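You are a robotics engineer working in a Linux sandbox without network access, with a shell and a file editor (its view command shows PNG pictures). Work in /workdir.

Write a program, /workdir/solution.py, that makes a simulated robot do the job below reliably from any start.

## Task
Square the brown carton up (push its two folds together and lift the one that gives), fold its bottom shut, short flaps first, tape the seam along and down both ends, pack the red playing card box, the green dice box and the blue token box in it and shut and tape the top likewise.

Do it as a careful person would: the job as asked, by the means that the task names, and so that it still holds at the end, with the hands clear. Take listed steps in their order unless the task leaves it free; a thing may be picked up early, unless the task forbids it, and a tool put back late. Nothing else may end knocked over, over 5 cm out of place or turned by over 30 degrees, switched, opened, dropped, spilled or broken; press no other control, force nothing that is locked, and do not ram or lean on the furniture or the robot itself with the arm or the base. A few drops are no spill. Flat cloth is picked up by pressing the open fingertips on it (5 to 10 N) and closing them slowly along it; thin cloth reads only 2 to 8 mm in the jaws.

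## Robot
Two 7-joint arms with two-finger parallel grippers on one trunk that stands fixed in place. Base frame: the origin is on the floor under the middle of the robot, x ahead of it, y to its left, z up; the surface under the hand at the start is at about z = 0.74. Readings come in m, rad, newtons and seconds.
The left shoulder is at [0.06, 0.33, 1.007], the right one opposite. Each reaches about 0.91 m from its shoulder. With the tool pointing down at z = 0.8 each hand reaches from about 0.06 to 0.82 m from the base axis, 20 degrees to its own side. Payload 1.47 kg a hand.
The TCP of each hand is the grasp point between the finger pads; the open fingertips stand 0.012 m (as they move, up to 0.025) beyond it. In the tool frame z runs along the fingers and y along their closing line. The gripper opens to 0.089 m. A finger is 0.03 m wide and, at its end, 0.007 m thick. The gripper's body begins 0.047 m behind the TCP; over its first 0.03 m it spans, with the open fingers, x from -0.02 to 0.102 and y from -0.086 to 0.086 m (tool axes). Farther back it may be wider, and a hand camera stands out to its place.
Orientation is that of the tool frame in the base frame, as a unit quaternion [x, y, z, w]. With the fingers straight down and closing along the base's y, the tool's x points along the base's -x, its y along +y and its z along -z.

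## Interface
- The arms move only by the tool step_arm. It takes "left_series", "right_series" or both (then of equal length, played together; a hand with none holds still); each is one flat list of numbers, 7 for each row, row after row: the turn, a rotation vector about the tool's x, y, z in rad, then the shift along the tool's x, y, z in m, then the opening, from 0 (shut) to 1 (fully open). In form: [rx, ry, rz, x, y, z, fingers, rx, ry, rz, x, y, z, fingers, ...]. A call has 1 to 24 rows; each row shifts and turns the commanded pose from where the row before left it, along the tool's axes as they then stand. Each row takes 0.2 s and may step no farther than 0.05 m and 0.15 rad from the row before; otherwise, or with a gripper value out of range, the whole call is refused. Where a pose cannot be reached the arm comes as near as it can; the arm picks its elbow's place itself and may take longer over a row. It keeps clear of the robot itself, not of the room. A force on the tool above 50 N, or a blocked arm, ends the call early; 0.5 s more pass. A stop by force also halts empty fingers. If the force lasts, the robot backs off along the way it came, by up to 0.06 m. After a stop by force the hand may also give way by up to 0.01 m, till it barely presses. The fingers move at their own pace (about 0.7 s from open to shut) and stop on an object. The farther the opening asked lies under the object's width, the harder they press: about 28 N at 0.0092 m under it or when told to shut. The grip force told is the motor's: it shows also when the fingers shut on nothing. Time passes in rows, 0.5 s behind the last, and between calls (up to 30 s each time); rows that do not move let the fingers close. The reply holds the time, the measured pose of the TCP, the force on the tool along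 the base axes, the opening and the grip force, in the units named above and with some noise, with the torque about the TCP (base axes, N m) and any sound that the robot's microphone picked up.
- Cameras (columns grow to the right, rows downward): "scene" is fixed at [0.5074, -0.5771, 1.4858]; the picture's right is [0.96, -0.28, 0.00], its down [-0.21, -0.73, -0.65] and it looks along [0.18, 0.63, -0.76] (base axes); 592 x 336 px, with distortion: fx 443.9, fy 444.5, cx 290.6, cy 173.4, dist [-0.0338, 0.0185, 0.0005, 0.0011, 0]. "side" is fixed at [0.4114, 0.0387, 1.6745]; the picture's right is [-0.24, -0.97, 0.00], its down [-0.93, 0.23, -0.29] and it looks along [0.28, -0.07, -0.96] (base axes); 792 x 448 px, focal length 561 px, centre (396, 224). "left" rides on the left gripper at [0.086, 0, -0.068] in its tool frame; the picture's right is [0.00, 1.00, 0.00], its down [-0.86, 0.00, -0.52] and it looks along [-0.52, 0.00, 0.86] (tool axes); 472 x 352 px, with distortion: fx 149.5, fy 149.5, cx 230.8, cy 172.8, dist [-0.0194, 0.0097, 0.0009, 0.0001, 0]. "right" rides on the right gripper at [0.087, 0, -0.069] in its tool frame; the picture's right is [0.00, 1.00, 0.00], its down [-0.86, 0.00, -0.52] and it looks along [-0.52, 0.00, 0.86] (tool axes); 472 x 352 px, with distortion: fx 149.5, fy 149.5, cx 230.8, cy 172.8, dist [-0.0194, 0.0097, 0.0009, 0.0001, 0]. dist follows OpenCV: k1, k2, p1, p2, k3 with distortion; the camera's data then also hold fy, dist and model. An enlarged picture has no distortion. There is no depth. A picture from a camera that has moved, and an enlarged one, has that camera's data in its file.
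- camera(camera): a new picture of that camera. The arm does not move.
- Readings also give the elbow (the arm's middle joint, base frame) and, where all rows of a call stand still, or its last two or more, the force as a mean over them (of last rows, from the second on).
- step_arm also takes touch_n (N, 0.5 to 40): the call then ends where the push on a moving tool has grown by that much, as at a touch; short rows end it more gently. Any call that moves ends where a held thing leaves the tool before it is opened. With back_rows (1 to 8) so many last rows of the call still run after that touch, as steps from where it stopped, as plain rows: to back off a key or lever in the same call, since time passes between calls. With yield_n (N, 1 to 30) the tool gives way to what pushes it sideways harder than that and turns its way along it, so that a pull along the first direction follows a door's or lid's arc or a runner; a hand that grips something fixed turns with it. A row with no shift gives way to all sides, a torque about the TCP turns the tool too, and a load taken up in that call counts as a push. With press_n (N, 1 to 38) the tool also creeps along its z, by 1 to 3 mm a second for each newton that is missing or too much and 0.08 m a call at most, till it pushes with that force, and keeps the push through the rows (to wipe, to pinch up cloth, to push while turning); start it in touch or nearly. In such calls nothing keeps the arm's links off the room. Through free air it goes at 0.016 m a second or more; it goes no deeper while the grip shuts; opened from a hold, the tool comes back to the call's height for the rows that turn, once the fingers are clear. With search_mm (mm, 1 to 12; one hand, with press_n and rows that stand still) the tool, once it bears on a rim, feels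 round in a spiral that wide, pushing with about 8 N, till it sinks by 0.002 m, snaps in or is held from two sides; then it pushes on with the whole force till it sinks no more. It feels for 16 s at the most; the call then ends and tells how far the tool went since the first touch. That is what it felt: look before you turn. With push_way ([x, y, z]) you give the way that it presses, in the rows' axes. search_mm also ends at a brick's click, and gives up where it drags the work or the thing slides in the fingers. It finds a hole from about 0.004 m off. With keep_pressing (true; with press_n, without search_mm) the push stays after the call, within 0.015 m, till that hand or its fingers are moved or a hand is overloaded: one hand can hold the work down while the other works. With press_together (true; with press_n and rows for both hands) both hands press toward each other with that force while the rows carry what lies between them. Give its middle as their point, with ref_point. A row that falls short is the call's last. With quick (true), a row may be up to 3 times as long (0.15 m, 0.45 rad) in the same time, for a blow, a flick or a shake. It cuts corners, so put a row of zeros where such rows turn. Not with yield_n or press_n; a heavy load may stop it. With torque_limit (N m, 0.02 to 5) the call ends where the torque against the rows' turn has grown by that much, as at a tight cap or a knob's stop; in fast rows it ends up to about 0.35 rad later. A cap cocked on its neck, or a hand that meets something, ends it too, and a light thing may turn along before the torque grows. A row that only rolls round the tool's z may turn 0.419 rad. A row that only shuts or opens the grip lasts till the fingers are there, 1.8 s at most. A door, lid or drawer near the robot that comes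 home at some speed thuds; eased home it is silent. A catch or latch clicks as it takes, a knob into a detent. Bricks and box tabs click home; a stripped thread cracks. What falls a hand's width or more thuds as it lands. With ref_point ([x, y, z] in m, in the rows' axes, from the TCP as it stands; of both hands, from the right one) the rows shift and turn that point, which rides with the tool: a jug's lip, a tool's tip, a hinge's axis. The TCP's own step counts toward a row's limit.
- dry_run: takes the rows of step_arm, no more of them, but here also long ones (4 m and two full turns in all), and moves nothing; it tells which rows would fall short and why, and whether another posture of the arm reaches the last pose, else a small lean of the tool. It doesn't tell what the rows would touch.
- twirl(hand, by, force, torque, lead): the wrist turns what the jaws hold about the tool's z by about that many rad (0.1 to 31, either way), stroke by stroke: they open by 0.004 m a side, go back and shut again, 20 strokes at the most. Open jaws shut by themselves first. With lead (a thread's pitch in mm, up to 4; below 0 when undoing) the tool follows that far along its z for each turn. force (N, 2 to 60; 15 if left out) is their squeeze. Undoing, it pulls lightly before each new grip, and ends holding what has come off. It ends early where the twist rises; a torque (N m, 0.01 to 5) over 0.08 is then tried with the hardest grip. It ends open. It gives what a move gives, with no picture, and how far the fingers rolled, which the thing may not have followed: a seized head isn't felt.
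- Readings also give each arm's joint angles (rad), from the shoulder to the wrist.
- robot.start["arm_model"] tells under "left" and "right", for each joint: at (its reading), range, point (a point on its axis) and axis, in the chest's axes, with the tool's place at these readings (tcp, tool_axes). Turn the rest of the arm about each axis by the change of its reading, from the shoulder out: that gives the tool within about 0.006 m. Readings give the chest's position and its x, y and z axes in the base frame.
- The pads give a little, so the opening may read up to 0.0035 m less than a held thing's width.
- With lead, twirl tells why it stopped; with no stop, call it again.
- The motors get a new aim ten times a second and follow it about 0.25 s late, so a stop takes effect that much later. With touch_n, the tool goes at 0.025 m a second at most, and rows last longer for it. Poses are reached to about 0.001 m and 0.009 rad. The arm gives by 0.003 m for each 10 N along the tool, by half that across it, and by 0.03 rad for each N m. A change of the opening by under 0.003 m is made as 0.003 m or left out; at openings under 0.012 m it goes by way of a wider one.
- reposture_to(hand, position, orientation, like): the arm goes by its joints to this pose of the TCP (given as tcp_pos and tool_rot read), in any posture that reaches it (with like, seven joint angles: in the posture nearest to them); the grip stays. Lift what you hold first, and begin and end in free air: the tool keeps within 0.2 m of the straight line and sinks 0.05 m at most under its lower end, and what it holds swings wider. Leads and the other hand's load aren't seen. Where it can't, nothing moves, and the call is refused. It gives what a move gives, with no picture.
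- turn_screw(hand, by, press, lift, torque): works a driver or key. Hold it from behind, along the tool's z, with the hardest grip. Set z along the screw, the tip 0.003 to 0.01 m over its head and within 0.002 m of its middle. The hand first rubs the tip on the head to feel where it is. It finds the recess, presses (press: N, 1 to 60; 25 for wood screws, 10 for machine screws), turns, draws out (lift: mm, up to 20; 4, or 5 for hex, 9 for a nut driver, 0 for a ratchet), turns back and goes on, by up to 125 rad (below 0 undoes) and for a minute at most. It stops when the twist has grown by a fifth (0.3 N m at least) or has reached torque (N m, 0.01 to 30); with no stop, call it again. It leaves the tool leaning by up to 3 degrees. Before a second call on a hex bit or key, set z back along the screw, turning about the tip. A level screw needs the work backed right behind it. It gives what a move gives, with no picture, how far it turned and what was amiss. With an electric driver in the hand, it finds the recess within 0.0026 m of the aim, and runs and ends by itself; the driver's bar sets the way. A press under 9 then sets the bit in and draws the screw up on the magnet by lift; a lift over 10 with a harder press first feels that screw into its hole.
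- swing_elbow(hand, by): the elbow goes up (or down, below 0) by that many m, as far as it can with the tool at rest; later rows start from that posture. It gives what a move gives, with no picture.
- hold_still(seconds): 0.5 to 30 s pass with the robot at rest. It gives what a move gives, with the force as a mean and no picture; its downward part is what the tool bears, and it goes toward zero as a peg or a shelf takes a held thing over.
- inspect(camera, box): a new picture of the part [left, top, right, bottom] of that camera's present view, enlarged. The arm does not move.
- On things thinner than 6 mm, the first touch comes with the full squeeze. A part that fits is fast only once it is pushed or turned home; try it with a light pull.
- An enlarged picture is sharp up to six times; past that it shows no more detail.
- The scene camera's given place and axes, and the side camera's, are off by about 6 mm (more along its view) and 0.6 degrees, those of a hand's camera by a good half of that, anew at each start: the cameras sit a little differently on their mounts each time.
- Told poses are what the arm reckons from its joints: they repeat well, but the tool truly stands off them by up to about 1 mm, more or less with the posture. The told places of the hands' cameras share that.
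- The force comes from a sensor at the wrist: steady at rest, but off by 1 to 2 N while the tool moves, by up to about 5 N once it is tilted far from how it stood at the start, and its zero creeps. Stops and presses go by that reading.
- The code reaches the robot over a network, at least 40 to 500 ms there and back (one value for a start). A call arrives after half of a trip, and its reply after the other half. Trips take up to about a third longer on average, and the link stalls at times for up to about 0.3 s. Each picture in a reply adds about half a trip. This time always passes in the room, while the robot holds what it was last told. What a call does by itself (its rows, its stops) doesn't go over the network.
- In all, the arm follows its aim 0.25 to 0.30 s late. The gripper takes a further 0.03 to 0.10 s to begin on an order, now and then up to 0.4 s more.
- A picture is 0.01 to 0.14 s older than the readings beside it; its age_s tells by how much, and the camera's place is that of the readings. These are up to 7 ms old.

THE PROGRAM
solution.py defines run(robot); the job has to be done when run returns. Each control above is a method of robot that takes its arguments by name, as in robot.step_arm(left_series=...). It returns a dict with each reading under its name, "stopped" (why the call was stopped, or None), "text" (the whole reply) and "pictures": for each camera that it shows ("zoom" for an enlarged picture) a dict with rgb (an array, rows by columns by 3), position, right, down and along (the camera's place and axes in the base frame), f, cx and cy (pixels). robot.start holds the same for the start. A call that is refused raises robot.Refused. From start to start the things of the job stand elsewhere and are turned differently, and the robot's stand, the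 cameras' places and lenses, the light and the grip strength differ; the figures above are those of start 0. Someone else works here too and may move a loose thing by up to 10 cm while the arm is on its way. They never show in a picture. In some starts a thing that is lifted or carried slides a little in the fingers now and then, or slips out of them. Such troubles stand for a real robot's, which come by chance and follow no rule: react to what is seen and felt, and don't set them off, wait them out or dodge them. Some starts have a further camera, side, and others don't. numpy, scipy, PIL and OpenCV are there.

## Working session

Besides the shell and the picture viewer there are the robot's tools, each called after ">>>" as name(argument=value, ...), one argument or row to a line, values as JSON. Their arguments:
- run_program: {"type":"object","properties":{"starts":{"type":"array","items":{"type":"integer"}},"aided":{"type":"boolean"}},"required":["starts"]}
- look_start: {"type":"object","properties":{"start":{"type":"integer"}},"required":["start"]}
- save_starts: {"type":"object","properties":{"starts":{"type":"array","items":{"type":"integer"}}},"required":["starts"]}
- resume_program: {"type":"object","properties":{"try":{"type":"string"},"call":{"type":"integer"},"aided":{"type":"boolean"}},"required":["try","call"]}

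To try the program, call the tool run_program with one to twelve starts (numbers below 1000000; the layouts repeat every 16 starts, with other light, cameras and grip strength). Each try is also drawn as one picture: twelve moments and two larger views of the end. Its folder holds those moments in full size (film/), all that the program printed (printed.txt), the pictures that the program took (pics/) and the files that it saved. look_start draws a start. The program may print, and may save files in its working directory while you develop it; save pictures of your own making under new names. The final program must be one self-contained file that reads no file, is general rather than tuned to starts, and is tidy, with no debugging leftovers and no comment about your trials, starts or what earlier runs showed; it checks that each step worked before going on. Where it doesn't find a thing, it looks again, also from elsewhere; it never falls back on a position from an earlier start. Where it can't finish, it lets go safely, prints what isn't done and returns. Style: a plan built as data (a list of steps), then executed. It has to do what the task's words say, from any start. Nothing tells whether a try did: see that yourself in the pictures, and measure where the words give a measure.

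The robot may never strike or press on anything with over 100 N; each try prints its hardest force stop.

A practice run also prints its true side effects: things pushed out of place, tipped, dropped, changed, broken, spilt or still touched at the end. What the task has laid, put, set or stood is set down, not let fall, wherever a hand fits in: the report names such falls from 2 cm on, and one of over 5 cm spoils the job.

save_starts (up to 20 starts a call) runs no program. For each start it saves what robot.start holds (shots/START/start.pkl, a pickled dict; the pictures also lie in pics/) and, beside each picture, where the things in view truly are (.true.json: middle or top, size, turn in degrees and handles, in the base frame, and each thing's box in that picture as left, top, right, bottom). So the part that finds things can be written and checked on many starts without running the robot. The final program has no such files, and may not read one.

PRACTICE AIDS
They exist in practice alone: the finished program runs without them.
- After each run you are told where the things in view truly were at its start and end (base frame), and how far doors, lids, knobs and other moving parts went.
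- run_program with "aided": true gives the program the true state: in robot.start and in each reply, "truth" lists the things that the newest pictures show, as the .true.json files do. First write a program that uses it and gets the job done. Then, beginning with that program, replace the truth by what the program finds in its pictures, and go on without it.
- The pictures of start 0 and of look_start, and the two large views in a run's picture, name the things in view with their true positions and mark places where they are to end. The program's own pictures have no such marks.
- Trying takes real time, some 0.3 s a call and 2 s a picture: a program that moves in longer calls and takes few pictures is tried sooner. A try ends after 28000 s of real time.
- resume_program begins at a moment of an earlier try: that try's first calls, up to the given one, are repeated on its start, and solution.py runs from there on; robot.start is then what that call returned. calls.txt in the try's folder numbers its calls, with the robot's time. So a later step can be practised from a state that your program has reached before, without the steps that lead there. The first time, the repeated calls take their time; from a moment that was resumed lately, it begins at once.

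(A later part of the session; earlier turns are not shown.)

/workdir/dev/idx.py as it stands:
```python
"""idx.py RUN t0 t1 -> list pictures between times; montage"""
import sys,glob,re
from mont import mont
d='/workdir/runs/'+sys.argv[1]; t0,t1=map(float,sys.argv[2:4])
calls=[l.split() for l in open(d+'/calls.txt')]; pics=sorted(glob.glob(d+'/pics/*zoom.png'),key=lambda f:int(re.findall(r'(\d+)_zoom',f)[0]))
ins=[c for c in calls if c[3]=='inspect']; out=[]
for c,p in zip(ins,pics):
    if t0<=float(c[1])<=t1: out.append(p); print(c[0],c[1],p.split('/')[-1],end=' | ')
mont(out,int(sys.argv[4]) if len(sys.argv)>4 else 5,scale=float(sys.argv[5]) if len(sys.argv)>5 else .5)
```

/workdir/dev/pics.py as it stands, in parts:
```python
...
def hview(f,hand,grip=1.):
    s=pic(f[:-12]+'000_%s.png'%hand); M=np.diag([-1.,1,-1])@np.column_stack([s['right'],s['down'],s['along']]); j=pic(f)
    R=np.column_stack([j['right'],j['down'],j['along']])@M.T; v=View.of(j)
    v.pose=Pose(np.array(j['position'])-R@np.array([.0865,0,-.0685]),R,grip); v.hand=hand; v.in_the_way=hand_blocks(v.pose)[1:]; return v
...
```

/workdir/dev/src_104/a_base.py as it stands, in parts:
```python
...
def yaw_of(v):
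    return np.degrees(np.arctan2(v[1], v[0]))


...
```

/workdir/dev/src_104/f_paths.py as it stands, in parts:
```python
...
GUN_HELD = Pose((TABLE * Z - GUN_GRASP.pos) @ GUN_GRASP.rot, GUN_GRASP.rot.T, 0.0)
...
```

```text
truly, at the start (base frame, m): red playing card box middle [0.478, 0.166, 0.75], turned -72.0 degrees; brown carton inside top [0.633, -0.021, 0.813], turned -105.0 degrees; green dice box middle [0.481, 0.071, 0.758], turned -134.0 degrees; blue token box middle [0.679, 0.16, 0.756], turned -164.0 degrees; brown carton back bottom flap middle [0.557, -0.146, 0.751], turned to 0.0 degrees (shut 90.0, open 0.0); brown carton right bottom flap middle [0.553, -0.176, 0.744], turned to -0.0 degrees (shut 90.0, open 0.0); brown carton back wall middle [0.636, -0.167, 0.751], turned to 178.0 degrees (shut 90.0, open 0.0); brown carton right wall middle [0.628, -0.196, 0.744], turned to 2.0 degrees (shut 90.0, open 0.0); brown carton front bottom flap middle [0.593, -0.01, 0.742], turned to 0.0 degrees (shut 90.0, open 0.0); brown carton left bottom flap middle [0.605, 0.018, 0.748], turned to 0.0 degrees (shut 90.0, open 0.0); brown carton back top flap middle [0.714, -0.188, 0.751], turned to 0.0 degrees (shut 90.0, open 0.0); brown carton right top flap middle [0.703, -0.216, 0.744], turned to -0.0 degrees (shut 90.0, open 0.0); brown carton left wall middle [0.679, -0.002, 0.748], turned to 2.0 degrees (shut 90.0, open 0.0); brown carton front top flap middle [0.75, -0.052, 0.742], turned to 0.0 degrees (shut 90.0, open 0.0)
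truly, at the end (base frame, m): brown carton middle [0.588, -0.163, 0.787], turned -76.0 degrees; red playing card box middle [0.518, -0.177, 0.753], turned 103.0 degrees; brown carton inside top [0.518, -0.181, 0.748], turned -76.0 degrees; green dice box middle [0.481, -0.187, 0.781], turned 14.0 degrees; blue token box middle [0.547, -0.171, 0.779], turned 105.0 degrees; brown carton right top flap middle [0.535, -0.242, 0.829], turned to 90.0 degrees (shut 90.0, open 0.0); brown carton left top flap middle [0.5, -0.115, 0.829], turned to 90.0 degrees (shut 90.0, open 0.0); brown carton front top flap middle [0.553, -0.172, 0.833], turned to 90.3 degrees (shut 90.0, open 0.0); brown carton back top flap middle [0.482, -0.185, 0.833], turned to 90.3 degrees (shut 90.0, open 0.0); brown carton right wall middle [0.543, -0.277, 0.787], turned to 92.0 degrees (shut 90.0, open 0.0); brown carton left wall middle [0.492, -0.08, 0.787], turned to 92.0 degrees (shut 90.0, open 0.0); brown carton back wall middle [0.448, -0.194, 0.787], turned to 88.0 degrees (shut 90.0, open 0.0); brown carton right bottom flap middle [0.535, -0.242, 0.745], turned to 89.7 degrees (shut 90.0, open 0.0); brown carton left bottom flap middle [0.5, -0.115, 0.745], turned to 89.7 degrees (shut 90.0, open 0.0); red tape gun middle [0.665, -0.447, 0.769], turned 30.0 degrees; brown carton front bottom flap middle [0.553, -0.172, 0.742], turned to 90.0 degrees (shut 90.0, open 0.0)
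truly, parts that move: brown carton back bottom flap turns from 90 (shut) to 0 (open) degrees: 0 at the start, 0 to 90.3 on the way, 90 at the end; brown carton right bottom flap turns from 90 (shut) to 0 (open) degrees: -0 at the start, -0 to 163.5 on the way, 89.7 at the end; brown carton back wall turns from 90 (shut) to 0 (open) degrees: 178 at the start, 45.1 to 178 on the way, 88 at the end; brown carton right wall turns from 90 (shut) to 0 (open) degrees: 2 at the start, 2 to 134.9 on the way, 92 at the end; brown carton front bottom flap turns from 90 (shut) to 0 (open) degrees: 0 at the start, 0 to 90.4 on the way, 90 at the end; brown carton left bottom flap turns from 90 (shut) to 0 (open) degrees: 0 at the start, 0 to 165.8 on the way, 89.7 at the end; brown carton back top flap turns from 90 (shut) to 0 (open) degrees: 0 at the start, -101.3 to 90.4 on the way, 90.3 at the end; brown carton right top flap turns from 90 (shut) to 0 (open) degrees: -0 at the start, -0 to 166.4 on the way, 90 at the end
pack the red playing card box: the red playing card box is not where it was
The carton is packed and taped.

start 129: the program ran to its end; ended at 847 s after 429 calls; force stops 0; side effects: none; picture: runs/104_start129/film.png
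truly, at the start (base frame, m): brown carton middle [0.522, -0.137, 0.742], turned -77.0 degrees; red playing card box middle [0.492, 0.044, 0.75], turned 119.0 degrees; brown carton inside top [0.483, -0.146, 0.813], turned -77.0 degrees; green dice box middle [0.603, 0.045, 0.758], turned -63.0 degrees; blue token box middle [0.717, 0.154, 0.756], turned -128.0 degrees; brown carton back bottom flap middle [0.474, -0.291, 0.751], turned to 0.0 degrees (shut 90.0, open 0.0); brown carton front bottom flap middle [0.442, -0.155, 0.742], turned to 0.0 degrees (shut 90.0, open 0.0); brown carton left bottom flap middle [0.439, -0.125, 0.748], turned to 0.0 degrees (shut 90.0, open 0.0); brown carton right bottom flap middle [0.485, -0.32, 0.744], turned to -0.0 degrees (shut 90.0, open 0.0); brown carton back wall middle [0.553, -0.273, 0.751], turned to 178.0 degrees (shut 90.0, open 0.0); brown carton left wall middle [0.515, -0.107, 0.748], turned to 2.0 degrees (shut 90.0, open 0.0); brown carton right wall middle [0.56, -0.303, 0.744], turned to 2.0 degrees (shut 90.0, open 0.0); brown carton back top flap middle [0.633, -0.255, 0.751], turned to 0.0 degrees (shut 90.0, open 0.0); brown carton left top flap middle [0.59, -0.09, 0.748], turned to 0.0 degrees (shut 90.0, open 0.0); brown carton front top flap middle [0.601, -0.118, 0.742], turned to 0.0 degrees (shut 90.0, open 0.0); red tape gun middle [0.602, -0.492, 0.769], turned 10.0 degrees
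truly, at the end (base frame, m): brown carton middle [0.525, -0.183, 0.787], turned -68.0 degrees; red playing card box middle [0.46, -0.207, 0.753], turned -68.0 degrees; brown carton inside top [0.459, -0.21, 0.748], turned -68.0 degrees; green dice box middle [0.422, -0.223, 0.781], turned 112.0 degrees; blue token box middle [0.489, -0.196, 0.779], turned -69.0 degrees; brown carton right top flap middle [0.484, -0.269, 0.829], turned to 90.0 degrees (shut 90.0, open 0.0); brown carton left top flap middle [0.432, -0.147, 0.829], turned to 90.0 degrees (shut 90.0, open 0.0); brown carton front top flap middle [0.492, -0.197, 0.833], turned to 90.3 degrees (shut 90.0, open 0.0); brown carton back top flap middle [0.423, -0.219, 0.833], turned to 90.3 degrees (shut 90.0, open 0.0); brown carton right wall middle [0.496, -0.302, 0.787], turned to 92.0 degrees (shut 90.0, open 0.0); brown carton left wall middle [0.419, -0.114, 0.787], turned to 92.0 degrees (shut 90.0, open 0.0); brown carton back wall middle [0.39, -0.233, 0.787], turned to 88.0 degrees (shut 90.0, open 0.0); brown carton left bottom flap middle [0.432, -0.147, 0.745], turned to 89.7 degrees (shut 90.0, open 0.0); red tape gun middle [0.604, -0.493, 0.769], turned 10.0 degrees; brown carton front bottom flap middle [0.492, -0.197, 0.742], turned to 90.0 degrees (shut 90.0, open 0.0); brown carton back bottom flap middle [0.423, -0.219, 0.742], turned to 90.0 degrees (shut 90.0, open 0.0)
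truly, parts that move: brown carton back bottom flap turns from 90 (shut) to 0 (open) degrees: 0 at the start, 0 to 90.3 on the way, 90 at the end; brown carton front bottom flap turns from 90 (shut) to 0 (open) degrees: 0 at the start, 0 to 90.4 on the way, 90 at the end; brown carton left bottom flap turns from 90 (shut) to 0 (open) degrees: 0 at the start, 0 to 166.4 on the way, 89.7 at the end; brown carton right bottom flap turns from 90 (shut) to 0 (open) degrees: -0 at the start, -0 to 164.8 on the way, 89.7 at the end; brown carton back wall turns from 90 (shut) to 0 (open) degrees: 178 at the start, 45.1 to 178 on the way, 88 at the end; brown carton left wall turns from 90 (shut) to 0 (open) degrees: 2 at the start, 2 to 134.9 on the way, 92 at the end; brown carton right wall turns from 90 (shut) to 0 (open) degrees: 2 at the start, 2 to 134.9 on the way, 92 at the end; brown carton back top flap turns from 90 (shut) to 0 (open) degrees: 0 at the start, -101.2 to 90.4 on the way, 90.3 at the end
pack the blue token box: the blue token box is not where it was
The carton is packed and taped.

start 130: the program ran to its end; ended at 2195 s after 557 calls; force stops 0; side effects: none; picture: runs/104_start130/film.png
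truly, at the start (base frame, m): brown carton middle [0.469, 0.0, 0.742], turned -71.0 degrees; red playing card box middle [0.653, 0.164, 0.75], turned 170.0 degrees; brown carton inside top [0.431, -0.013, 0.813], turned -71.0 degrees; green dice box middle [0.754, 0.114, 0.758], turned 84.0 degrees; blue token box middle [0.436, 0.17, 0.756], turned 110.0 degrees; brown carton back bottom flap middle [0.437, -0.159, 0.751], turned to 0.0 degrees (shut 90.0, open 0.0); brown carton back wall middle [0.514, -0.132, 0.751], turned to 178.0 degrees (shut 90.0, open 0.0); brown carton right bottom flap middle [0.451, -0.186, 0.744], turned to -0.0 degrees (shut 90.0, open 0.0); brown carton right wall middle [0.524, -0.161, 0.744], turned to 2.0 degrees (shut 90.0, open 0.0); brown carton front bottom flap middle [0.392, -0.026, 0.742], turned to 0.0 degrees (shut 90.0, open 0.0); brown carton left bottom flap middle [0.386, 0.003, 0.748], turned to 0.0 degrees (shut 90.0, open 0.0); brown carton left wall middle [0.459, 0.029, 0.748], turned to 2.0 degrees (shut 90.0, open 0.0); brown carton back top flap middle [0.591, -0.105, 0.751], turned to 0.0 degrees (shut 90.0, open 0.0); brown carton front top flap middle [0.545, 0.027, 0.742], turned to 0.0 degrees (shut 90.0, open 0.0); brown carton left top flap middle [0.532, 0.054, 0.748], turned to 0.0 degrees (shut 90.0, open 0.0)
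truly, at the end (base frame, m): brown carton middle [0.556, -0.115, 0.787], turned -71.0 degrees; red playing card box middle [0.488, -0.138, 0.754], turned 109.0 degrees; brown carton inside top [0.488, -0.139, 0.748], turned -71.0 degrees; green dice box middle [0.45, -0.152, 0.782], turned -71.0 degrees; blue token box middle [0.517, -0.129, 0.78], turned 109.0 degrees; red tape gun middle [0.536, -0.469, 0.781], turned 3.0 degrees; valve spool middle [0.644, -0.587, 0.764], turned -80.0 degrees; brown carton right top flap middle [0.51, -0.2, 0.831], turned to 86.4 degrees (shut 90.0, open 0.0); brown carton right wall middle [0.522, -0.234, 0.787], turned to 90.8 degrees (shut 90.0, open 0.0); valve spool middle [0.653, -0.638, 0.764], turned -80.0 degrees; brown carton back top flap middle [0.44, -0.154, 0.862], turned to 36.6 degrees (shut 90.0, open 0.0); white washer middle [0.725, -0.573, 0.758], turned 100.0 degrees; brown carton front top flap middle [0.536, -0.122, 0.861], turned to 37.1 degrees (shut 90.0, open 0.0); white washer middle [0.734, -0.624, 0.758], turned 100.0 degrees; brown carton back wall middle [0.42, -0.161, 0.787], turned to 89.2 degrees (shut 90.0, open 0.0); faucet lever middle [0.789, -0.561, 0.771], turned -80.0 degrees
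truly, parts that move: brown carton back bottom flap turns from 90 (shut) to 0 (open) degrees: 0 at the start, 0 to 90.3 on the way, 90.2 at the end; brown carton back wall turns from 90 (shut) to 0 (open) degrees: 178 at the start, 45 to 178 on the way, 89.2 at the end; brown carton right bottom flap turns from 90 (shut) to 0 (open) degrees: -0 at the start, -0 to 166.8 on the way, 89.9 at the end; brown carton right wall turns from 90 (shut) to 0 (open) degrees: 2 at the start, 2 to 135 on the way, 90.8 at the end; brown carton front bottom flap turns from 90 (shut) to 0 (open) degrees: 0 at the start, 0 to 90.4 on the way, 90.2 at the end; brown carton left bottom flap turns from 90 (shut) to 0 (open) degrees: 0 at the start, 0 to 163.3 on the way, 89.9 at the end; brown carton left wall turns from 90 (shut) to 0 (open) degrees: 2 at the start, 2 to 135 on the way, 90.8 at the end; brown carton back top flap turns from 90 (shut) to 0 (open) degrees: 0 at the start, -102.6 to 86.8 on the way, 36.6 at the end
tape the top: the tape gun has slid in the fingers
tape the top: the tape gun is not between the fingers
tape the top: not found: tape gun
tape the top: not found: tape gun
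tape the top: not found: tape gun
tape the top: not found: tape gun
tape the top: the tape gun is not where it was
tape the top: the tape gun is not where it was
tape the top: the tape gun is not where it was
Not done: tape the top; put the gun back for good; look the top over; take the hands clear

start 135: the program ran to its end; ended at 871 s after 448 calls; force stops 0; side effects: none; picture: runs/104_start135/film.png
truly, at the start (base frame, m): red playing card box middle [0.376, -0.234, 0.75], turned 163.0 degrees; brown carton inside top [0.517, -0.316, 0.813], turned -104.0 degrees; green dice box middle [0.509, -0.161, 0.758], turned 175.0 degrees; blue token box middle [0.622, -0.101, 0.756], turned -142.0 degrees; brown carton back bottom flap middle [0.441, -0.441, 0.751], turned to 0.0 degrees (shut 90.0, open 0.0); brown carton right bottom flap middle [0.438, -0.471, 0.744], turned to -0.0 degrees (shut 90.0, open 0.0); red tape gun middle [0.401, -0.65, 0.769], turned 0.0 degrees; brown carton back wall middle [0.52, -0.462, 0.751], turned to 178.0 degrees (shut 90.0, open 0.0); brown carton right wall middle [0.513, -0.491, 0.744], turned to 2.0 degrees (shut 90.0, open 0.0); brown carton left bottom flap middle [0.487, -0.278, 0.748], turned to 0.0 degrees (shut 90.0, open 0.0); brown carton right top flap middle [0.588, -0.51, 0.744], turned to -0.0 degrees (shut 90.0, open 0.0); brown carton front bottom flap middle [0.476, -0.306, 0.742], turned to 0.0 degrees (shut 90.0, open 0.0); brown carton back top flap middle [0.599, -0.482, 0.751], turned to 0.0 degrees (shut 90.0, open 0.0); brown carton left wall middle [0.562, -0.297, 0.748], turned to 2.0 degrees (shut 90.0, open 0.0); brown carton left top flap middle [0.637, -0.316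, 0.748], turned to 0.0 degrees (shut 90.0, open 0.0); brown carton front top flap middle [0.634, -0.346, 0.742], turned to 0.0 degrees (shut 90.0, open 0.0)
truly, at the end (base frame, m): brown carton middle [0.525, -0.27, 0.787], turned -76.0 degrees; red playing card box middle [0.455, -0.284, 0.754], turned 103.0 degrees; brown carton inside top [0.455, -0.287, 0.748], turned -76.0 degrees; green dice box middle [0.42, -0.293, 0.782], turned 103.0 degrees; blue token box middle [0.486, -0.276, 0.78], turned 102.0 degrees; brown carton right top flap middle [0.471, -0.349, 0.829], turned to 90.0 degrees (shut 90.0, open 0.0); brown carton left top flap middle [0.438, -0.221, 0.829], turned to 90.0 degrees (shut 90.0, open 0.0); brown carton front top flap middle [0.49, -0.278, 0.833], turned to 90.3 degrees (shut 90.0, open 0.0); brown carton back top flap middle [0.419, -0.292, 0.833], turned to 90.3 degrees (shut 90.0, open 0.0); brown carton right wall middle [0.478, -0.384, 0.787], turned to 91.4 degrees (shut 90.0, open 0.0); brown carton left wall middle [0.431, -0.186, 0.787], turned to 91.4 degrees (shut 90.0, open 0.0); brown carton back wall middle [0.384, -0.3, 0.787], turned to 88.6 degrees (shut 90.0, open 0.0); brown carton left bottom flap middle [0.438, -0.221, 0.745], turned to 89.7 degrees (shut 90.0, open 0.0); brown carton front bottom flap middle [0.49, -0.278, 0.742], turned to 90.1 degrees (shut 90.0, open 0.0); brown carton back bottom flap middle [0.419, -0.292, 0.742], turned to 90.1 degrees (shut 90.0, open 0.0); red tape gun middle [0.402, -0.651, 0.769], turned 0.0 degrees
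truly, parts that move: brown carton back bottom flap turns from 90 (shut) to 0 (open) degrees: 0 at the start, 0 to 90.4 on the way, 90.1 at the end; brown carton right bottom flap turns from 90 (shut) to 0 (open) degrees: -0 at the start, -0 to 169.2 on the way, 89.7 at the end; brown carton back wall turns from 90 (shut) to 0 (open) degrees: 178 at the start, 45 to 178 on the way, 88.6 at the end; brown carton right wall turns from 90 (shut) to 0 (open) degrees: 2 at the start, 2 to 135 on the way, 91.4 at the end; brown carton left bottom flap turns from 90 (shut) to 0 (open) degrees: 0 at the start, 0 to 166.8 on the way, 89.7 at the end; brown carton right top flap turns from 90 (shut) to 0 (open) degrees: -0 at the start, -0 to 165.5 on the way, 90 at the end; brown carton front bottom flap turns from 90 (shut) to 0 (open) degrees: 0 at the start, 0 to 90.5 on the way, 90.1 at the end; brown carton back top flap turns from 90 (shut) to 0 (open) degrees: 0 at the start, -98.8 to 90.4 on the way, 90.3 at the end
fold the bottom's short flaps: a short flap has sprung back too far
The carton is packed and taped.
```

```bash
cd /workdir/dev; tail -62 ../runs/104_start127/calls.txt | tr '\n' ';'; echo; python idx.py 104_start127 225 360 8 .33; cp ../m.png ../m1.png; echo; tail -130 ../runs/104_start126/calls.txt | head -70 | tr '\n' ';'; grep -n "class Arm" -A150 ../src/a_base.py ../src/*.py -h | sed -n '1,150p' | cut -d- -f2-
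```

```text
110 238.7 s inspect;111 242.5 s step_arm;112 242.9 s inspect;113 243.3 s inspect;114 250.0 s step_arm;115 251.9 s step_arm;116 256.7 s step_arm;117 259.1 s step_arm;118 260.4 s step_arm;119 265.2 s step_arm;120 265.5 s inspect;121 265.9 s inspect;122 269.0 s step_arm;123 273.4 s reposture_to;124 275.2 s step_arm;125 277.3 s step_arm;126 277.6 s inspect;127 279.5 s step_arm;128 279.8 s inspect;129 284.2 s step_arm;130 285.7 s step_arm;131 287.3 s step_arm;132 291.5 s step_arm;133 292.5 s step_arm;134 294.0 s step_arm;135 295.0 s inspect;136 297.3 s step_arm;137 298.3 s step_arm;138 299.4 s inspect;139 301.6 s step_arm;140 302.7 s step_arm;141 303.0 s inspect;142 305.2 s step_arm;143 306.3 s step_arm;144 307.4 s inspect;145 309.6 s step_arm;146 310.7 s step_arm;147 311.0 s inspect;148 313.3 s step_arm;149 314.3 s step_arm;150 315.4 s inspect;151 317.6 s step_arm;152 318.6 s step_arm;153 319.0 s inspect;154 321.3 s step_arm;155 322.3 s step_arm;156 323.4 s inspect;157 325.6 s step_arm;158 326.6 s step_arm;159 327.0 s inspect;160 329.3 s step_arm;161 330.4 s step_arm;162 330.6 s inspect;163 334.1 s step_arm;164 334.4 s inspect;165 336.9 s step_arm;166 338.1 s step_arm;167 340.1 s step_arm;168 342.5 s step_arm;169 342.9 s inspect;170 347.4 s step_arm;171 350.7 s step_arm;
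109 238.3 135_zoom.png | 110 238.7 136_zoom.png | 112 242.9 138_zoom.png | 113 243.3 139_zoom.png | 120 265.5 148_zoom.png | 121 265.9 149_zoom.png | 126 277.6 155_zoom.png | 128 279.8 157_zoom.png | 135 295.0 165_zoom.png | 138 299.4 168_zoom.png | 141 303.0 171_zoom.png | 144 307.4 174_zoom.png | 147 311.0 178_zoom.png | 150 315.4 181_zoom.png | 153 319.0 184_zoom.png | 156 323.4 187_zoom.png | 159 327.0 191_zoom.png | 162 330.6 194_zoom.png | 164 334.4 196_zoom.png | 169 342.9 201_zoom.png | 
424 900.9 s step_arm;425 904.0 s step_arm;426 905.5 s step_arm;427 906.5 s step_arm;428 908.0 s step_arm;429 909.2 s step_arm;430 909.5 s inspect;431 913.1 s step_arm;432 914.7 s step_arm;433 918.3 s step_arm;434 919.2 s inspect;435 921.2 s step_arm;436 925.2 s step_arm;437 925.5 s inspect;438 928.2 s step_arm;439 930.7 s reposture_to;440 932.5 s step_arm;441 932.8 s inspect;442 934.9 s step_arm;443 938.4 s step_arm;444 940.0 s step_arm;445 941.5 s step_arm;446 943.1 s step_arm;447 944.3 s step_arm;448 944.5 s inspect;449 948.2 s step_arm;450 949.8 s step_arm;451 953.4 s step_arm;452 953.7 s inspect;453 955.9 s step_arm;454 959.9 s step_arm;455 960.2 s inspect;456 962.8 s step_arm;457 965.6 s reposture_to;458 967.5 s step_arm;459 967.9 s inspect;460 969.9 s step_arm;461 973.4 s step_arm;462 975.0 s step_arm;463 976.5 s step_arm;464 977.9 s step_arm;465 979.1 s step_arm;466 979.4 s inspect;467 982.8 s step_arm;468 984.4 s step_arm;469 988.1 s step_arm;470 989.0 s inspect;471 991.0 s step_arm;472 994.9 s step_arm;473 995.2 s inspect;474 998.0 s step_arm;475 1000.5 s reposture_to;476 1002.4 s step_arm;477 1002.6 s inspect;478 1004.7 s step_arm;479 1008.2 s step_arm;480 1009.9 s step_arm;481 1011.2 s step_arm;482 1012.7 s step_arm;483 1013.9 s step_arm;484 1014.2 s inspect;485 1017.9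 s step_arm;486 1019.5 s step_arm;487 1023.2 s step_arm;488 1023.5 s inspect;489 1025.5 s step_arm;490 1029.3 s step_arm;491 1029.6 s inspect;492 1032.3 s step_arm;493 1034.9 s reposture_to;174:class Arm:
    """Kinematics of one arm, used to choose its posture and to tell what it can reach."""

    def __init__(self, hand, model, chest):
        self.hand = hand
        self.rest = np.array(model["at"])
        self.limits = np.array(model["range"])
        self.points = np.array(model["point"]) + chest
        self.axes = np.array([unit(axis) for axis in model["axis"]])
        self.tcp = np.array(model["tcp"]) + chest
        self.rot = Rotation.from_matrix(np.array(model["tool_axes"]).T).as_matrix()
        self.shoulder = self.points[1]

    def forward(self, joints):
        """The TCP, the tool's axes, and a point on each joint's axis with its direction."""
        turns = turn_matrix(self.axes * (joints - self.rest)[:, None])
        rot, shift, points, axes = np.eye(3), np.zeros(3), [], []
        for point, axis, turn in zip(self.points, self.axes, turns):
            points.append(rot @ point + shift)
            axes.append(rot @ axis)
            shift = shift + rot @ (point - turn @ point)
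            rot = rot @ turn
        return rot @ self.tcp + shift, rot @ self.rot, np.array(points), np.array(axes)

    def links(self, joints):
        """The middles of balls of LINK_RADIUS that enclose the elbow, the forearm and the wrist."""
        _, rot, points, axes = self.forward(joints)
        return np.array([points[3], points[6], points[6] - 0.1 * rot[:, 2],
                         *(points[5] + SIDE[self.hand] * (aside * axes[5] - back * axes[4]) for back, aside in (
                             (0.28, 0), (0.22, 0), (0.16, 0), (0.1, -0.02), (0.05, -0.04), (0, -0.04), (0, 0), (0, 0.04)))])

    def swivel(self, joints):
        """How far the elbow is swung outward from straight up."""
        points = self.forward(joints)[2]
        line = unit(points[4] - self.shoulder)
        up = unit(Z - line * line[2])
        elbow = points[3] - self.shoulder
        return np.degrees(np.arctan2(SIDE[self.hand] * elbow @ np.cross(line, up), elbow @ up))

    def stretch(self, pose):
        """How far the wrist is from the shoulder in a pose."""
        line = (pose.pos - self.shoulder) @ pose.rot
        return np.hypot(np.hypot(line[0], line[1]) - 0.076, line[2] - 0.247)

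    def twist(self, pose):
        """How far the camera is turned outward from straight ahead of the arm; the wrist can do from -180 to 160."""
        return wrap(SIDE[self.hand] * (yaw_of(pose.pos - self.shoulder) - yaw_of(np.cross(Z, pose.rot[:, 1]))) + 12) - 12

    def way_round(self, start, goal, laps=0):
        """Poses from one with the fingers downward to another, turning the way round that the wrist allows."""
        turn = np.radians(wrap(yaw_of(goal.pos - self.shoulder) - yaw_of(start.pos - self.shoulder)) + 360 * laps
                          - SIDE[self.hand] * (self.twist(goal) - self.twist(start))) * Z
        lean = turn_vector((turn_matrix(turn) @ start.rot).T @ goal.rot)
        return [self.within_reach(Pose(start.pos + share * (goal.pos - start.pos),
                                       turn_matrix(share * turn) @ start.rot @ turn_matrix(share * lean), goal.grip))
                for share in (0.2, 0.4, 0.6, 0.8)] + [goal]

    def within_reach(self, pose):
        """The pose, drawn level toward the shoulder as far as need be."""
        for _ in range(40):
            if self.stretch(pose) < FULL_STRETCH - 0.015:
                break
            pose = pose.moved(0.01 * unit((self.shoulder - pose.pos) * (1, 1, 0)))
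        return pose

    def lifted(self, pose, height):
        """The pose at no less than a height over the table, and within reach."""
        return self.within_reach(pose.moved(max(TABLE + height - pose.pos[2], 0) * Z))

    def postures(self, pose, swivel):
        """The sets of joint angles that give a pose with the elbow swung out by an angle."""
        bearing = np.radians(yaw_of(pose.pos - 0.247 * pose.rot[:, 2] - self.shoulder))
        side, found = SIDE[self.hand], []
        for wrist in (1.0, -1.0):
            joints = np.array([bearing + 0.8 * side, -0.3, -0.8 * side, 2.0, 0.0, wrist, 0.0])
            left_over = self.forward(joints)[1].T @ pose.rot
            joints[6] = np.arctan2(left_over[1, 0] - left_over[0, 1], left_over[0, 0] + left_over[1, 1])
            joints = self.solve(joints, pose, swivel)
            if joints is not None:
                twin = np.r_[joints[:3] * (1, -1, 1) + (np.pi, 0, np.pi), joints[3:]]
                found += [each for each in wrap(np.array([joints, twin]), 2 * np.pi) if self.room(each).min() > 0.02]
        return found

    def solve(self, joints, pose, swivel=None):
        """The nearest joint angles for a pose, within their limits unless a swivel is asked for; None if there are none."""
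        for _ in range(40):
            pos, rot, points, axes = self.forward(joints)
            error = np.r_[pose.pos - pos, 0.3 * turn_vector(pose.rot @ rot.T)]
            jacobian = np.vstack([np.cross(axes, pos - points).T, 0.3 * axes.T])
            if swivel is not None:
                swung = self.swivel(joints)
                error = np.r_[error, 0.1 * np.radians(swivel - swung)]
                swing = [np.radians(self.swivel(joints + 1e-4 * joint) - swung) * 1e3 for joint in np.eye(7)[:4]]
                jacobian = np.vstack([jacobian, swing + [0.0] * 3])
            if np.linalg.norm(error) < 5e-4:
                return joints
            change = jacobian.T @ np.linalg.solve(jacobian @ jacobian.T + 1e-4 * np.eye(len(error)), error)
            joints = joints + change * min(1.0, 0.3 / np.abs(change).max())
            if swivel is None:
                joints = np.clip(joints, *self.limits.T)
        return None

    def room(self, joints):
        return np.minimum(joints - self.limits[:, 0], self.limits[:, 1] - joints)

    def effort(self, joints, path, elbow, obstacles):
        """The cost of a path from a posture: for joints that near their stops or race, an elbow astray, and near misses."""
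        track = [joints]
        for pose in path:
            track.append(self.solve(track[-1], pose))
            if track[-1] is None:
                return np.inf
        swivels = [self.swivel(each) for each in track]
        links = np.concatenate([self.links(each) for each in track])
        return (lacking([np.min(track, 0) - EASY_ANGLES[0], EASY_ANGLES[1] - np.max(track, 0)], 0, 0.12)
                + lacking([min(swivels) - elbow[0], elbow[1] - max(swivels)], 0, 12)
                + lacking(0.5, np.abs(np.diff(track, axis=0)).max(), 0.2)
                + lacking(clearance(links, obstacles) - LINK_RADIUS, 0.03, 0.006))
-
174:class Arm:
    """Kinematics of one arm, used to choose its posture and to tell what it can reach."""

    def __init__(self, hand, model, chest):
        self.hand = hand
        self.rest = np.array(model["at"])
        self.limits = np.array(model["range"])
        self.points = np.array(model["point"]) + chest
        self.axes = np.array([unit(axis) for axis in model["axis"]])
        self.tcp = np.array(model["tcp"]) + chest
        self.rot = Rotation.from_matrix(np.array(model["tool_axes"]).T).as_matrix()
        self.shoulder = self.points[1]

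    def forward(self, joints):
        """The TCP, the tool's axes, and a point on each joint's axis with its direction."""
        turns = turn_matrix(self.axes * (joints - self.rest)[:, None])
        rot, shift, points, axes = np.eye(3), np.zeros(3), [], []
        for point, axis, turn in zip(self.points, self.axes, turns):
            points.append(rot @ point + shift)
            axes.append(rot @ axis)
            shift = shift + rot @ (point - turn @ point)
            rot = rot @ turn
        return rot @ self.tcp + shift, rot @ self.rot, np.array(points), np.array(axes)

    def links(self, joints):
        """The middles of balls of LINK_RADIUS that enclose the elbow, the forearm and the wrist."""
        _, rot, points, axes = self.forward(joints)
        return np.array([points[3], points[6], points[6] - 0.1 * rot[:, 2],
                         *(points[5] + SIDE[self.hand] * (aside * axes[5] - back * axes[4]) for back, aside in (
                             (0.28, 0), (0.22, 0), (0.16, 0), (0.1, -0.02), (0.05, -0.04), (0, -0.04), (0, 0), (0, 0.04)))])
```

View /workdir/runs/104_start127/film.png

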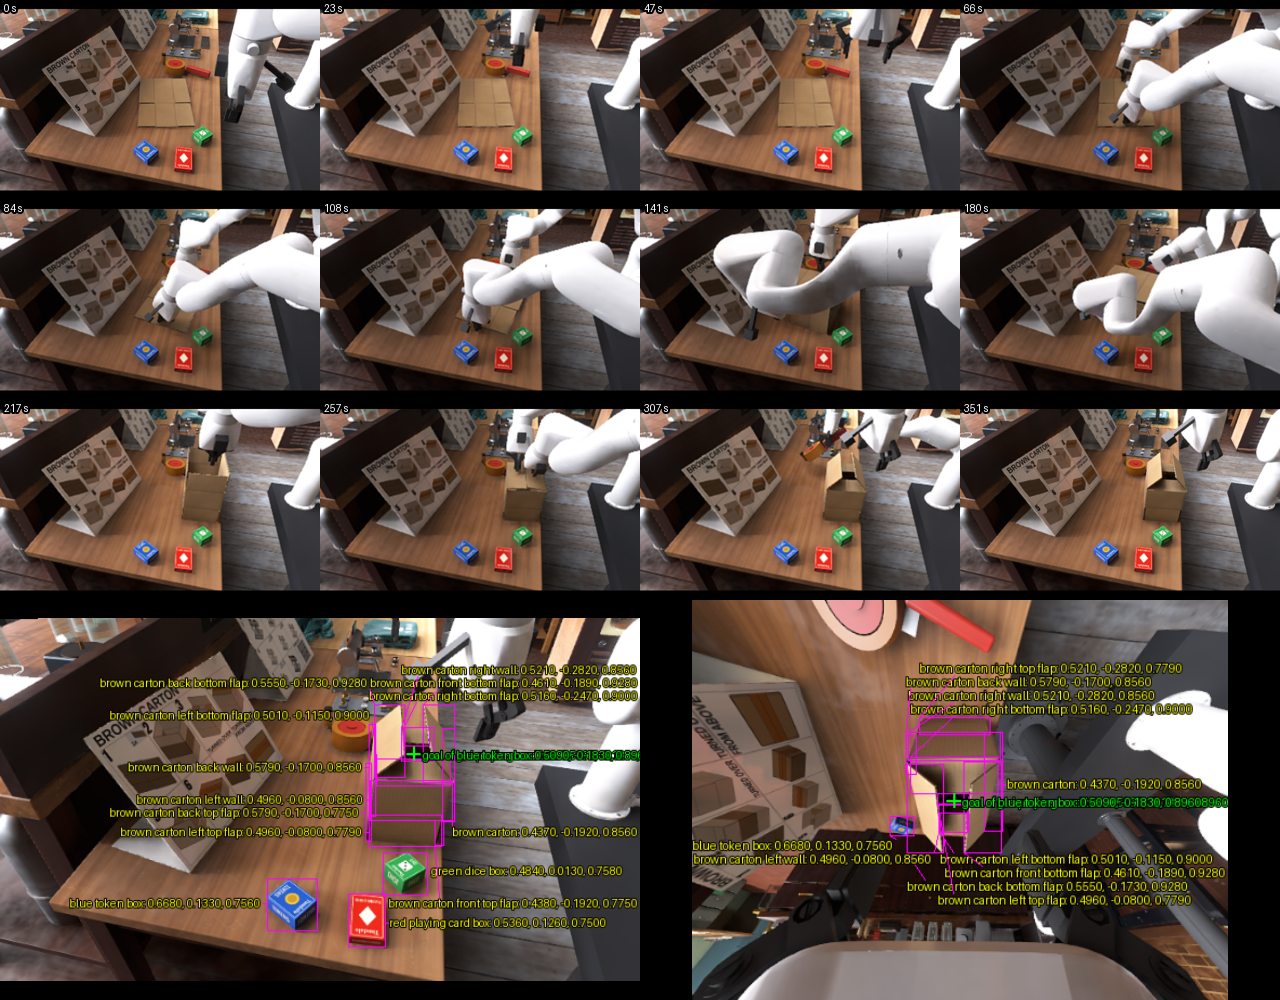

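```bash
cd /workdir/dev; cat fake.py all.sh; grep -n "EASY_ANGLES\|FULL_STRETCH =" ../src/a_base.py; python - <<'E'
from pics import *
for d,ns in(('104_start127',(149,155,157,165,168,171,174,194,196)),):
  for n in ns:
    v=hview('/workdir/runs/%s/pics/%d_zoom.png'%(d,n),'right'); p=v.pose; g=p.pos+p.rot@GUN_HELD.pos; a=p.rot@GUN_HELD.rot
    print(n,np.round(p.pos,3),np.round(p.rot[:,2],2),'gun',np.round(g,3),'pitch %.0f yaw %.0f'%(np.degrees(np.arcsin(-a[2,0])),yaw_of(a[:,1])-90))
E
python idx.py 104_start126 790 935 8 .33
```

```text
"""kinematic dry run: python fake.py layouts [v] [stop=n]"""
from off import *
import traceback
L=pickle.load(open('/workdir/dev/layouts.pkl','rb'))
START=pickle.load(open('/workdir/shots/9/start.pkl','rb'))
WEIGHT=np.ones(7); LOGS=[]; VERB='v' in sys.argv
class Fake:
    class Refused(Exception): pass
    def __init__(s):
        s.start=START; s.rep=[]; s.arms={h:Arm(h,START['arm_model'][h],np.array(START['chest position'])) for h in HANDS}
        s.q={h:np.array(START[h+'_joint angles']) for h in HANDS}; s.g=dict(left=1,right=1); s.t=0
        s.cmd={h:s.arms[h].forward(s.q[h])[:2] for h in HANDS}; s.start=dict(START,**s.reply())
    def reply(s,text=''):
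        r=dict(t=s.t,text=text,stopped=None)
        for h in HANDS:
            p,R=s.arms[h].forward(s.q[h])[:2]
            r.update({h+'_tcp_pos':p,h+'_tool_rot':Rotation.from_matrix(R).as_quat(),h+'_wrist_force':np.zeros(3),h+'_gripper_width':s.g[h]*FULL_OPENING,h+'_joint angles':s.q[h]})
        return r
    def where(s): return '>'.join([f.name for f in traceback.extract_stack() if f.filename=='<string>' and f.name not in('play','move','call','shift','grip','perform','<lambda>')])
    def note(s,h):
        a=s.arms[h]; q=s.q[h]; p,R,P,_=a.forward(q)
        LOGS.append(dict(w=s.w,h=h,q=q,sw=a.swivel(q),P=P,pose=Pose(p,R,s.g[h]),room=np.minimum(q-a.limits[:,0],a.limits[:,1]-q)))
        if s.check: s.check(LOGS[-1])
    check=None
    def step_arm(s,**a):
        rows={h:np.reshape(a[h+'_series'],(-1,7)) for h in HANDS if h+'_series' in a}; s.w=s.where()
        for i in range(len(next(iter(rows.values())))):
            s.t+=.2
            for h,r in rows.items():
                p,R=s.cmd[h]; p,R=s.cmd[h]=p+R@r[i,3:6],R@turn_matrix(r[i,:3]); s.g[h]+=np.clip(r[i,6]-s.g[h],-.28,.28); arm=s.arms[h]; q=s.q[h]
                for k in range(25):
                    pos,rot,P,A=arm.forward(q); e=np.r_[p-pos,turn_vector(R@rot.T)]
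                    if np.linalg.norm(e)<2e-4: break
                    J=np.vstack([np.cross(A,pos-P).T,A.T])*WEIGHT; dq=WEIGHT*(J.T@np.linalg.solve(J@J.T+1e-4*np.eye(6),e))
                    q=np.clip(q+dq*min(1,.1/abs(dq).max()),arm.limits[:,0],arm.limits[:,1])
                s.q[h]=q; s.note(h)
                if np.linalg.norm(e)>.004:
                    print('   SHORT',s.w,h,np.round(q,1)); s.cmd[h]=(pos,rot); return s.reply('out of reach')
        s.t+=.7; s.say(rows); return s.reply()
    def say(s,hs):
        if VERB: print(s.w,*['%s sw%.0f %s'%(h[0],s.arms[h].swivel(s.q[h]),np.round(s.q[h],1)) for h in hs])
    def reposture_to(s,hand,position,orientation,like):
        s.w=s.where(); q0=s.q[hand]; s.rep.append(s.w.split('>')[0][:6]+hand[0].upper())
        for k in np.linspace(0,1,9)[1:]: s.q[hand]=q0+k*(np.array(like)-q0); s.note(hand)
        s.cmd[hand]=s.arms[hand].forward(s.q[hand])[:2]; s.t+=3; s.say([hand]); return s.reply()
def layout(n):
    l=L[n]; b=Bench(Rig(Fake())); b.front=Place(*l['front']); b.places={k:Place(*l[k]) for k in('leaflet','gun','carton',*BOXES)}
    b.places['carton']=b.carton._replace(yaw=wrap(b.carton.yaw+90)-90); b.leftmost=max(b.front.local(b.places[k].at())[1] for k in BOXES); return b
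Bench.sight_carton=lambda s,*a,**k:s.doubts.clear() or True; Bench.sight=lambda *a,**k:True; Rig.picture=lambda *a,**k:None
def _bear(s,poses_at,gap,*a): s.move(**poses_at(max(np.max(gap),-.004))); return np.broadcast_to(gap,len(poses_at(0)))
Rig.bear=_bear; Rig.check_holds=lambda s:None; Rig.width=lambda s,h:.022
import off; off.seam_is_taped=lambda b:True; off.print=print
Bench.in_hand=lambda s,hand,g,*a: Pose((TABLE*Z-g.pos)@g.rot,g.rot.T,s.rig.aim[hand].grip)
class Loud(list):
    def __contains__(s,x): return True
def _force(s,hand):
    f=sys._getframe(1)
    if f.f_code.co_name=='roll_along': l=f.f_locals; return 6.5*(Z*cos(l['facing'])+l['place'].along*sin(l['facing']))
    return np.zeros(3)
Rig.force=_force
def segd(a,b,c,d):
    A=np.linspace(a,b,8);B=np.linspace(c,d,8); return np.linalg.norm(A[:,None]-B,axis=-1).min()
def dry(n,stop=99):
    b=layout(n); b.rig.sounds=Loud(); b.rig.reading.update(left_grasp_force=20,right_grasp_force=20); last={}; worst={}; T=[b.rig.robot.t]
    def flag(k,e,v,lim):
        if v<lim: worst[k]=min(worst.get(k,(9e9,)),(v,e['w'].split('>')[-1][:6]+e['h'][0].upper()))
    def check(e):
        h=e['h']; last[h]=e; P=e['P']; o=last.get(HANDS[h=='left'])
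        flag('J%d'%(e['room'].argmin()+1),e,e['room'].min(),.12); flag('sw-',e,e['sw'],-35); flag('sw+',e,-e['sw'],-100)
        arm=np.concatenate([np.linspace(P[3],P[5],6),np.linspace(P[5],e['pose'].pos-.15*e['pose'].rot[:,2],4)])
        flag('armz',e,arm[:,2].min()-TABLE,.12); flag('mast',e,np.linalg.norm(arm[:,:2]-(-.1,0),axis=1).min(),.2)
        e['L']=b.rig.arms[h].links(e['q']); flag('armleaf',e,clearance(e['L'],b.blocks('leaflet'))-LINK_RADIUS,.015); flag('armcarton',e,clearance(e['L'],b.blocks('carton'))-LINK_RADIUS,.012)
        pts=hand_points(round(float(e['pose'].grip),1))[::5]@e['pose'].rot.T+e['pose'].pos
        if b.rig.holding[h]=='gun':
            g=on_gun(Place(0,0,0)); gp=(edge_points(stood(gun_blocks(),Place(0,0,0)),.02)-g.pos)@g.rot@e['pose'].rot.T+e['pose'].pos; pts=np.r_[pts,gp]
            if 'repost' in e['w']: flag('guncarton',e,clearance(gp,b.blocks('carton')),.04); flag('gunlow',e,gp[:,2].min()-TABLE,.01)
        e['pts']=pts
        for k in b.places:
            if k in b.packed or k==b.rig.holding[h] or k=='gun' and 'gun' in e['w'] or k in cur.arguments or 'slide_box' in e['w'] and k in BOXES: continue
            if k=='gun' and 'seize' in e['w']: continue
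            if k=='carton' and not any(w in e['w'] for w in('repost','approach','stand_by','gun')) or k=='carton' and 'rise' in e['w']: continue
            flag(k,e,clearance(pts,b.blocks(k)),.008 if k!='carton' else .003)
        if o:
            flag('hands',e,min(clearance(pts,hand_blocks(o['pose'])),clearance(o['pts'],hand_blocks(e['pose']))),.008)
            flag('arms',e,np.linalg.norm(e['L'][:,None]-o['L'],axis=-1).min()-2*LINK_RADIUS,.02)
    next(b.overviews()); b.rig.robot.check=check; out=[]
    for i,cur in list(enumerate(PLAN))[2:stop]:
        try: cur.action(b,*cur.arguments)
        except Failure as e: out.append('%d FAIL %s'%(i,e)); b.rig.holding=dict.fromkeys(HANDS); stop=0
        if i==4: worst.pop('armcarton',0)
        out+=['%d %s %s %s'%(i,w,k,'%.1f'%v if k[0] in 'Js' else int(1e3*v)) for k,(v,w) in worst.items()]; worst.clear()
        if not stop: break
    print('L%d'%n,np.round(b.carton,2),'t%.0f'%b.rig.robot.t,'rep',','.join(b.rig.robot.rep) if 'r' in sys.argv else len(b.rig.robot.rep),' | '.join(out))
if __name__=='__main__':
    stop=[int(a[5:]) for a in sys.argv if a.startswith('stop=')]
    for n in [int(a) for a in sys.argv[1:] if a.isdigit()] or range(16): dry(n,*stop)
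export OMP_NUM_THREADS=1; cd /workdir/dev; python fake.py 0 1 2 3 4 5 6 7 $@ > /tmp/a.txt 2>&1 & python fake.py 8 9 10 11 12 13 14 15 $@ > /tmp/b.txt 2>&1; wait; cat /tmp/a.txt /tmp/b.txt | cut -c1-330
27:FULL_STRETCH = 0.63
171:EASY_ANGLES = np.array([(-2.5, -1.7, -2.5, 0.25, -1.8, -0.6, -2.8), (2.5, 1.7, 2.5, 2.85, 1.8, 2.7, 2.8)])
288:        return (lacking([np.min(track, 0) - EASY_ANGLES[0], EASY_ANGLES[1] - np.max(track, 0)], 0, 0.12)
149 [ 0.527 -0.331  1.039] [-0.03  0.26 -0.96] gun [ 0.543 -0.328  0.975] pitch 61 yaw -84
155 [ 0.573 -0.439  0.913] [ 0.69 -0.2  -0.7 ] gun [ 0.631 -0.438  0.881] pitch 0 yaw -16
157 [ 0.575 -0.439  0.843] [ 0.69 -0.2  -0.7 ] gun [ 0.632 -0.438  0.811] pitch 0 yaw -16
165 [ 0.612 -0.454  0.924] [ 0.07 -0.01 -1.  ] gun [ 0.634 -0.44   0.864] pitch 42 yaw -7
168 [ 0.612 -0.454  0.924] [ 0.08 -0.02 -1.  ] gun [ 0.634 -0.441  0.864] pitch 41 yaw -7
171 [ 0.612 -0.454  0.925] [ 0.08 -0.01 -1.  ] gun [ 0.635 -0.44   0.865] pitch 41 yaw -7
174 [ 0.611 -0.455  0.926] [ 0.08 -0.02 -1.  ] gun [ 0.633 -0.442  0.865] pitch 41 yaw -7
194 [ 0.611 -0.453  0.924] [ 0.08 -0.01 -1.  ] gun [ 0.633 -0.44   0.864] pitch 41 yaw -7
196 [ 0.572 -0.438  0.793] [ 0.7  -0.21 -0.68] gun [ 0.63  -0.437  0.762] pitch -1 yaw -16
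371 796.0 421_zoom.png | 373 798.3 423_zoom.png | 379 816.7 429_zoom.png | 382 821.0 432_zoom.png | 386 828.9 436_zoom.png | 394 841.4 445_zoom.png | 398 851.2 449_zoom.png | 401 857.5 452_zoom.png | 405 864.8 456_zoom.png | 412 876.4 463_zoom.png | 416 885.5 468_zoom.png | 419 891.6 471_zoom.png | 423 898.9 475_zoom.png | 430 909.5 482_zoom.png | 434 919.2 486_zoom.png | 437 925.5 489_zoom.png | 441 932.8 494_zoom.png | 
```

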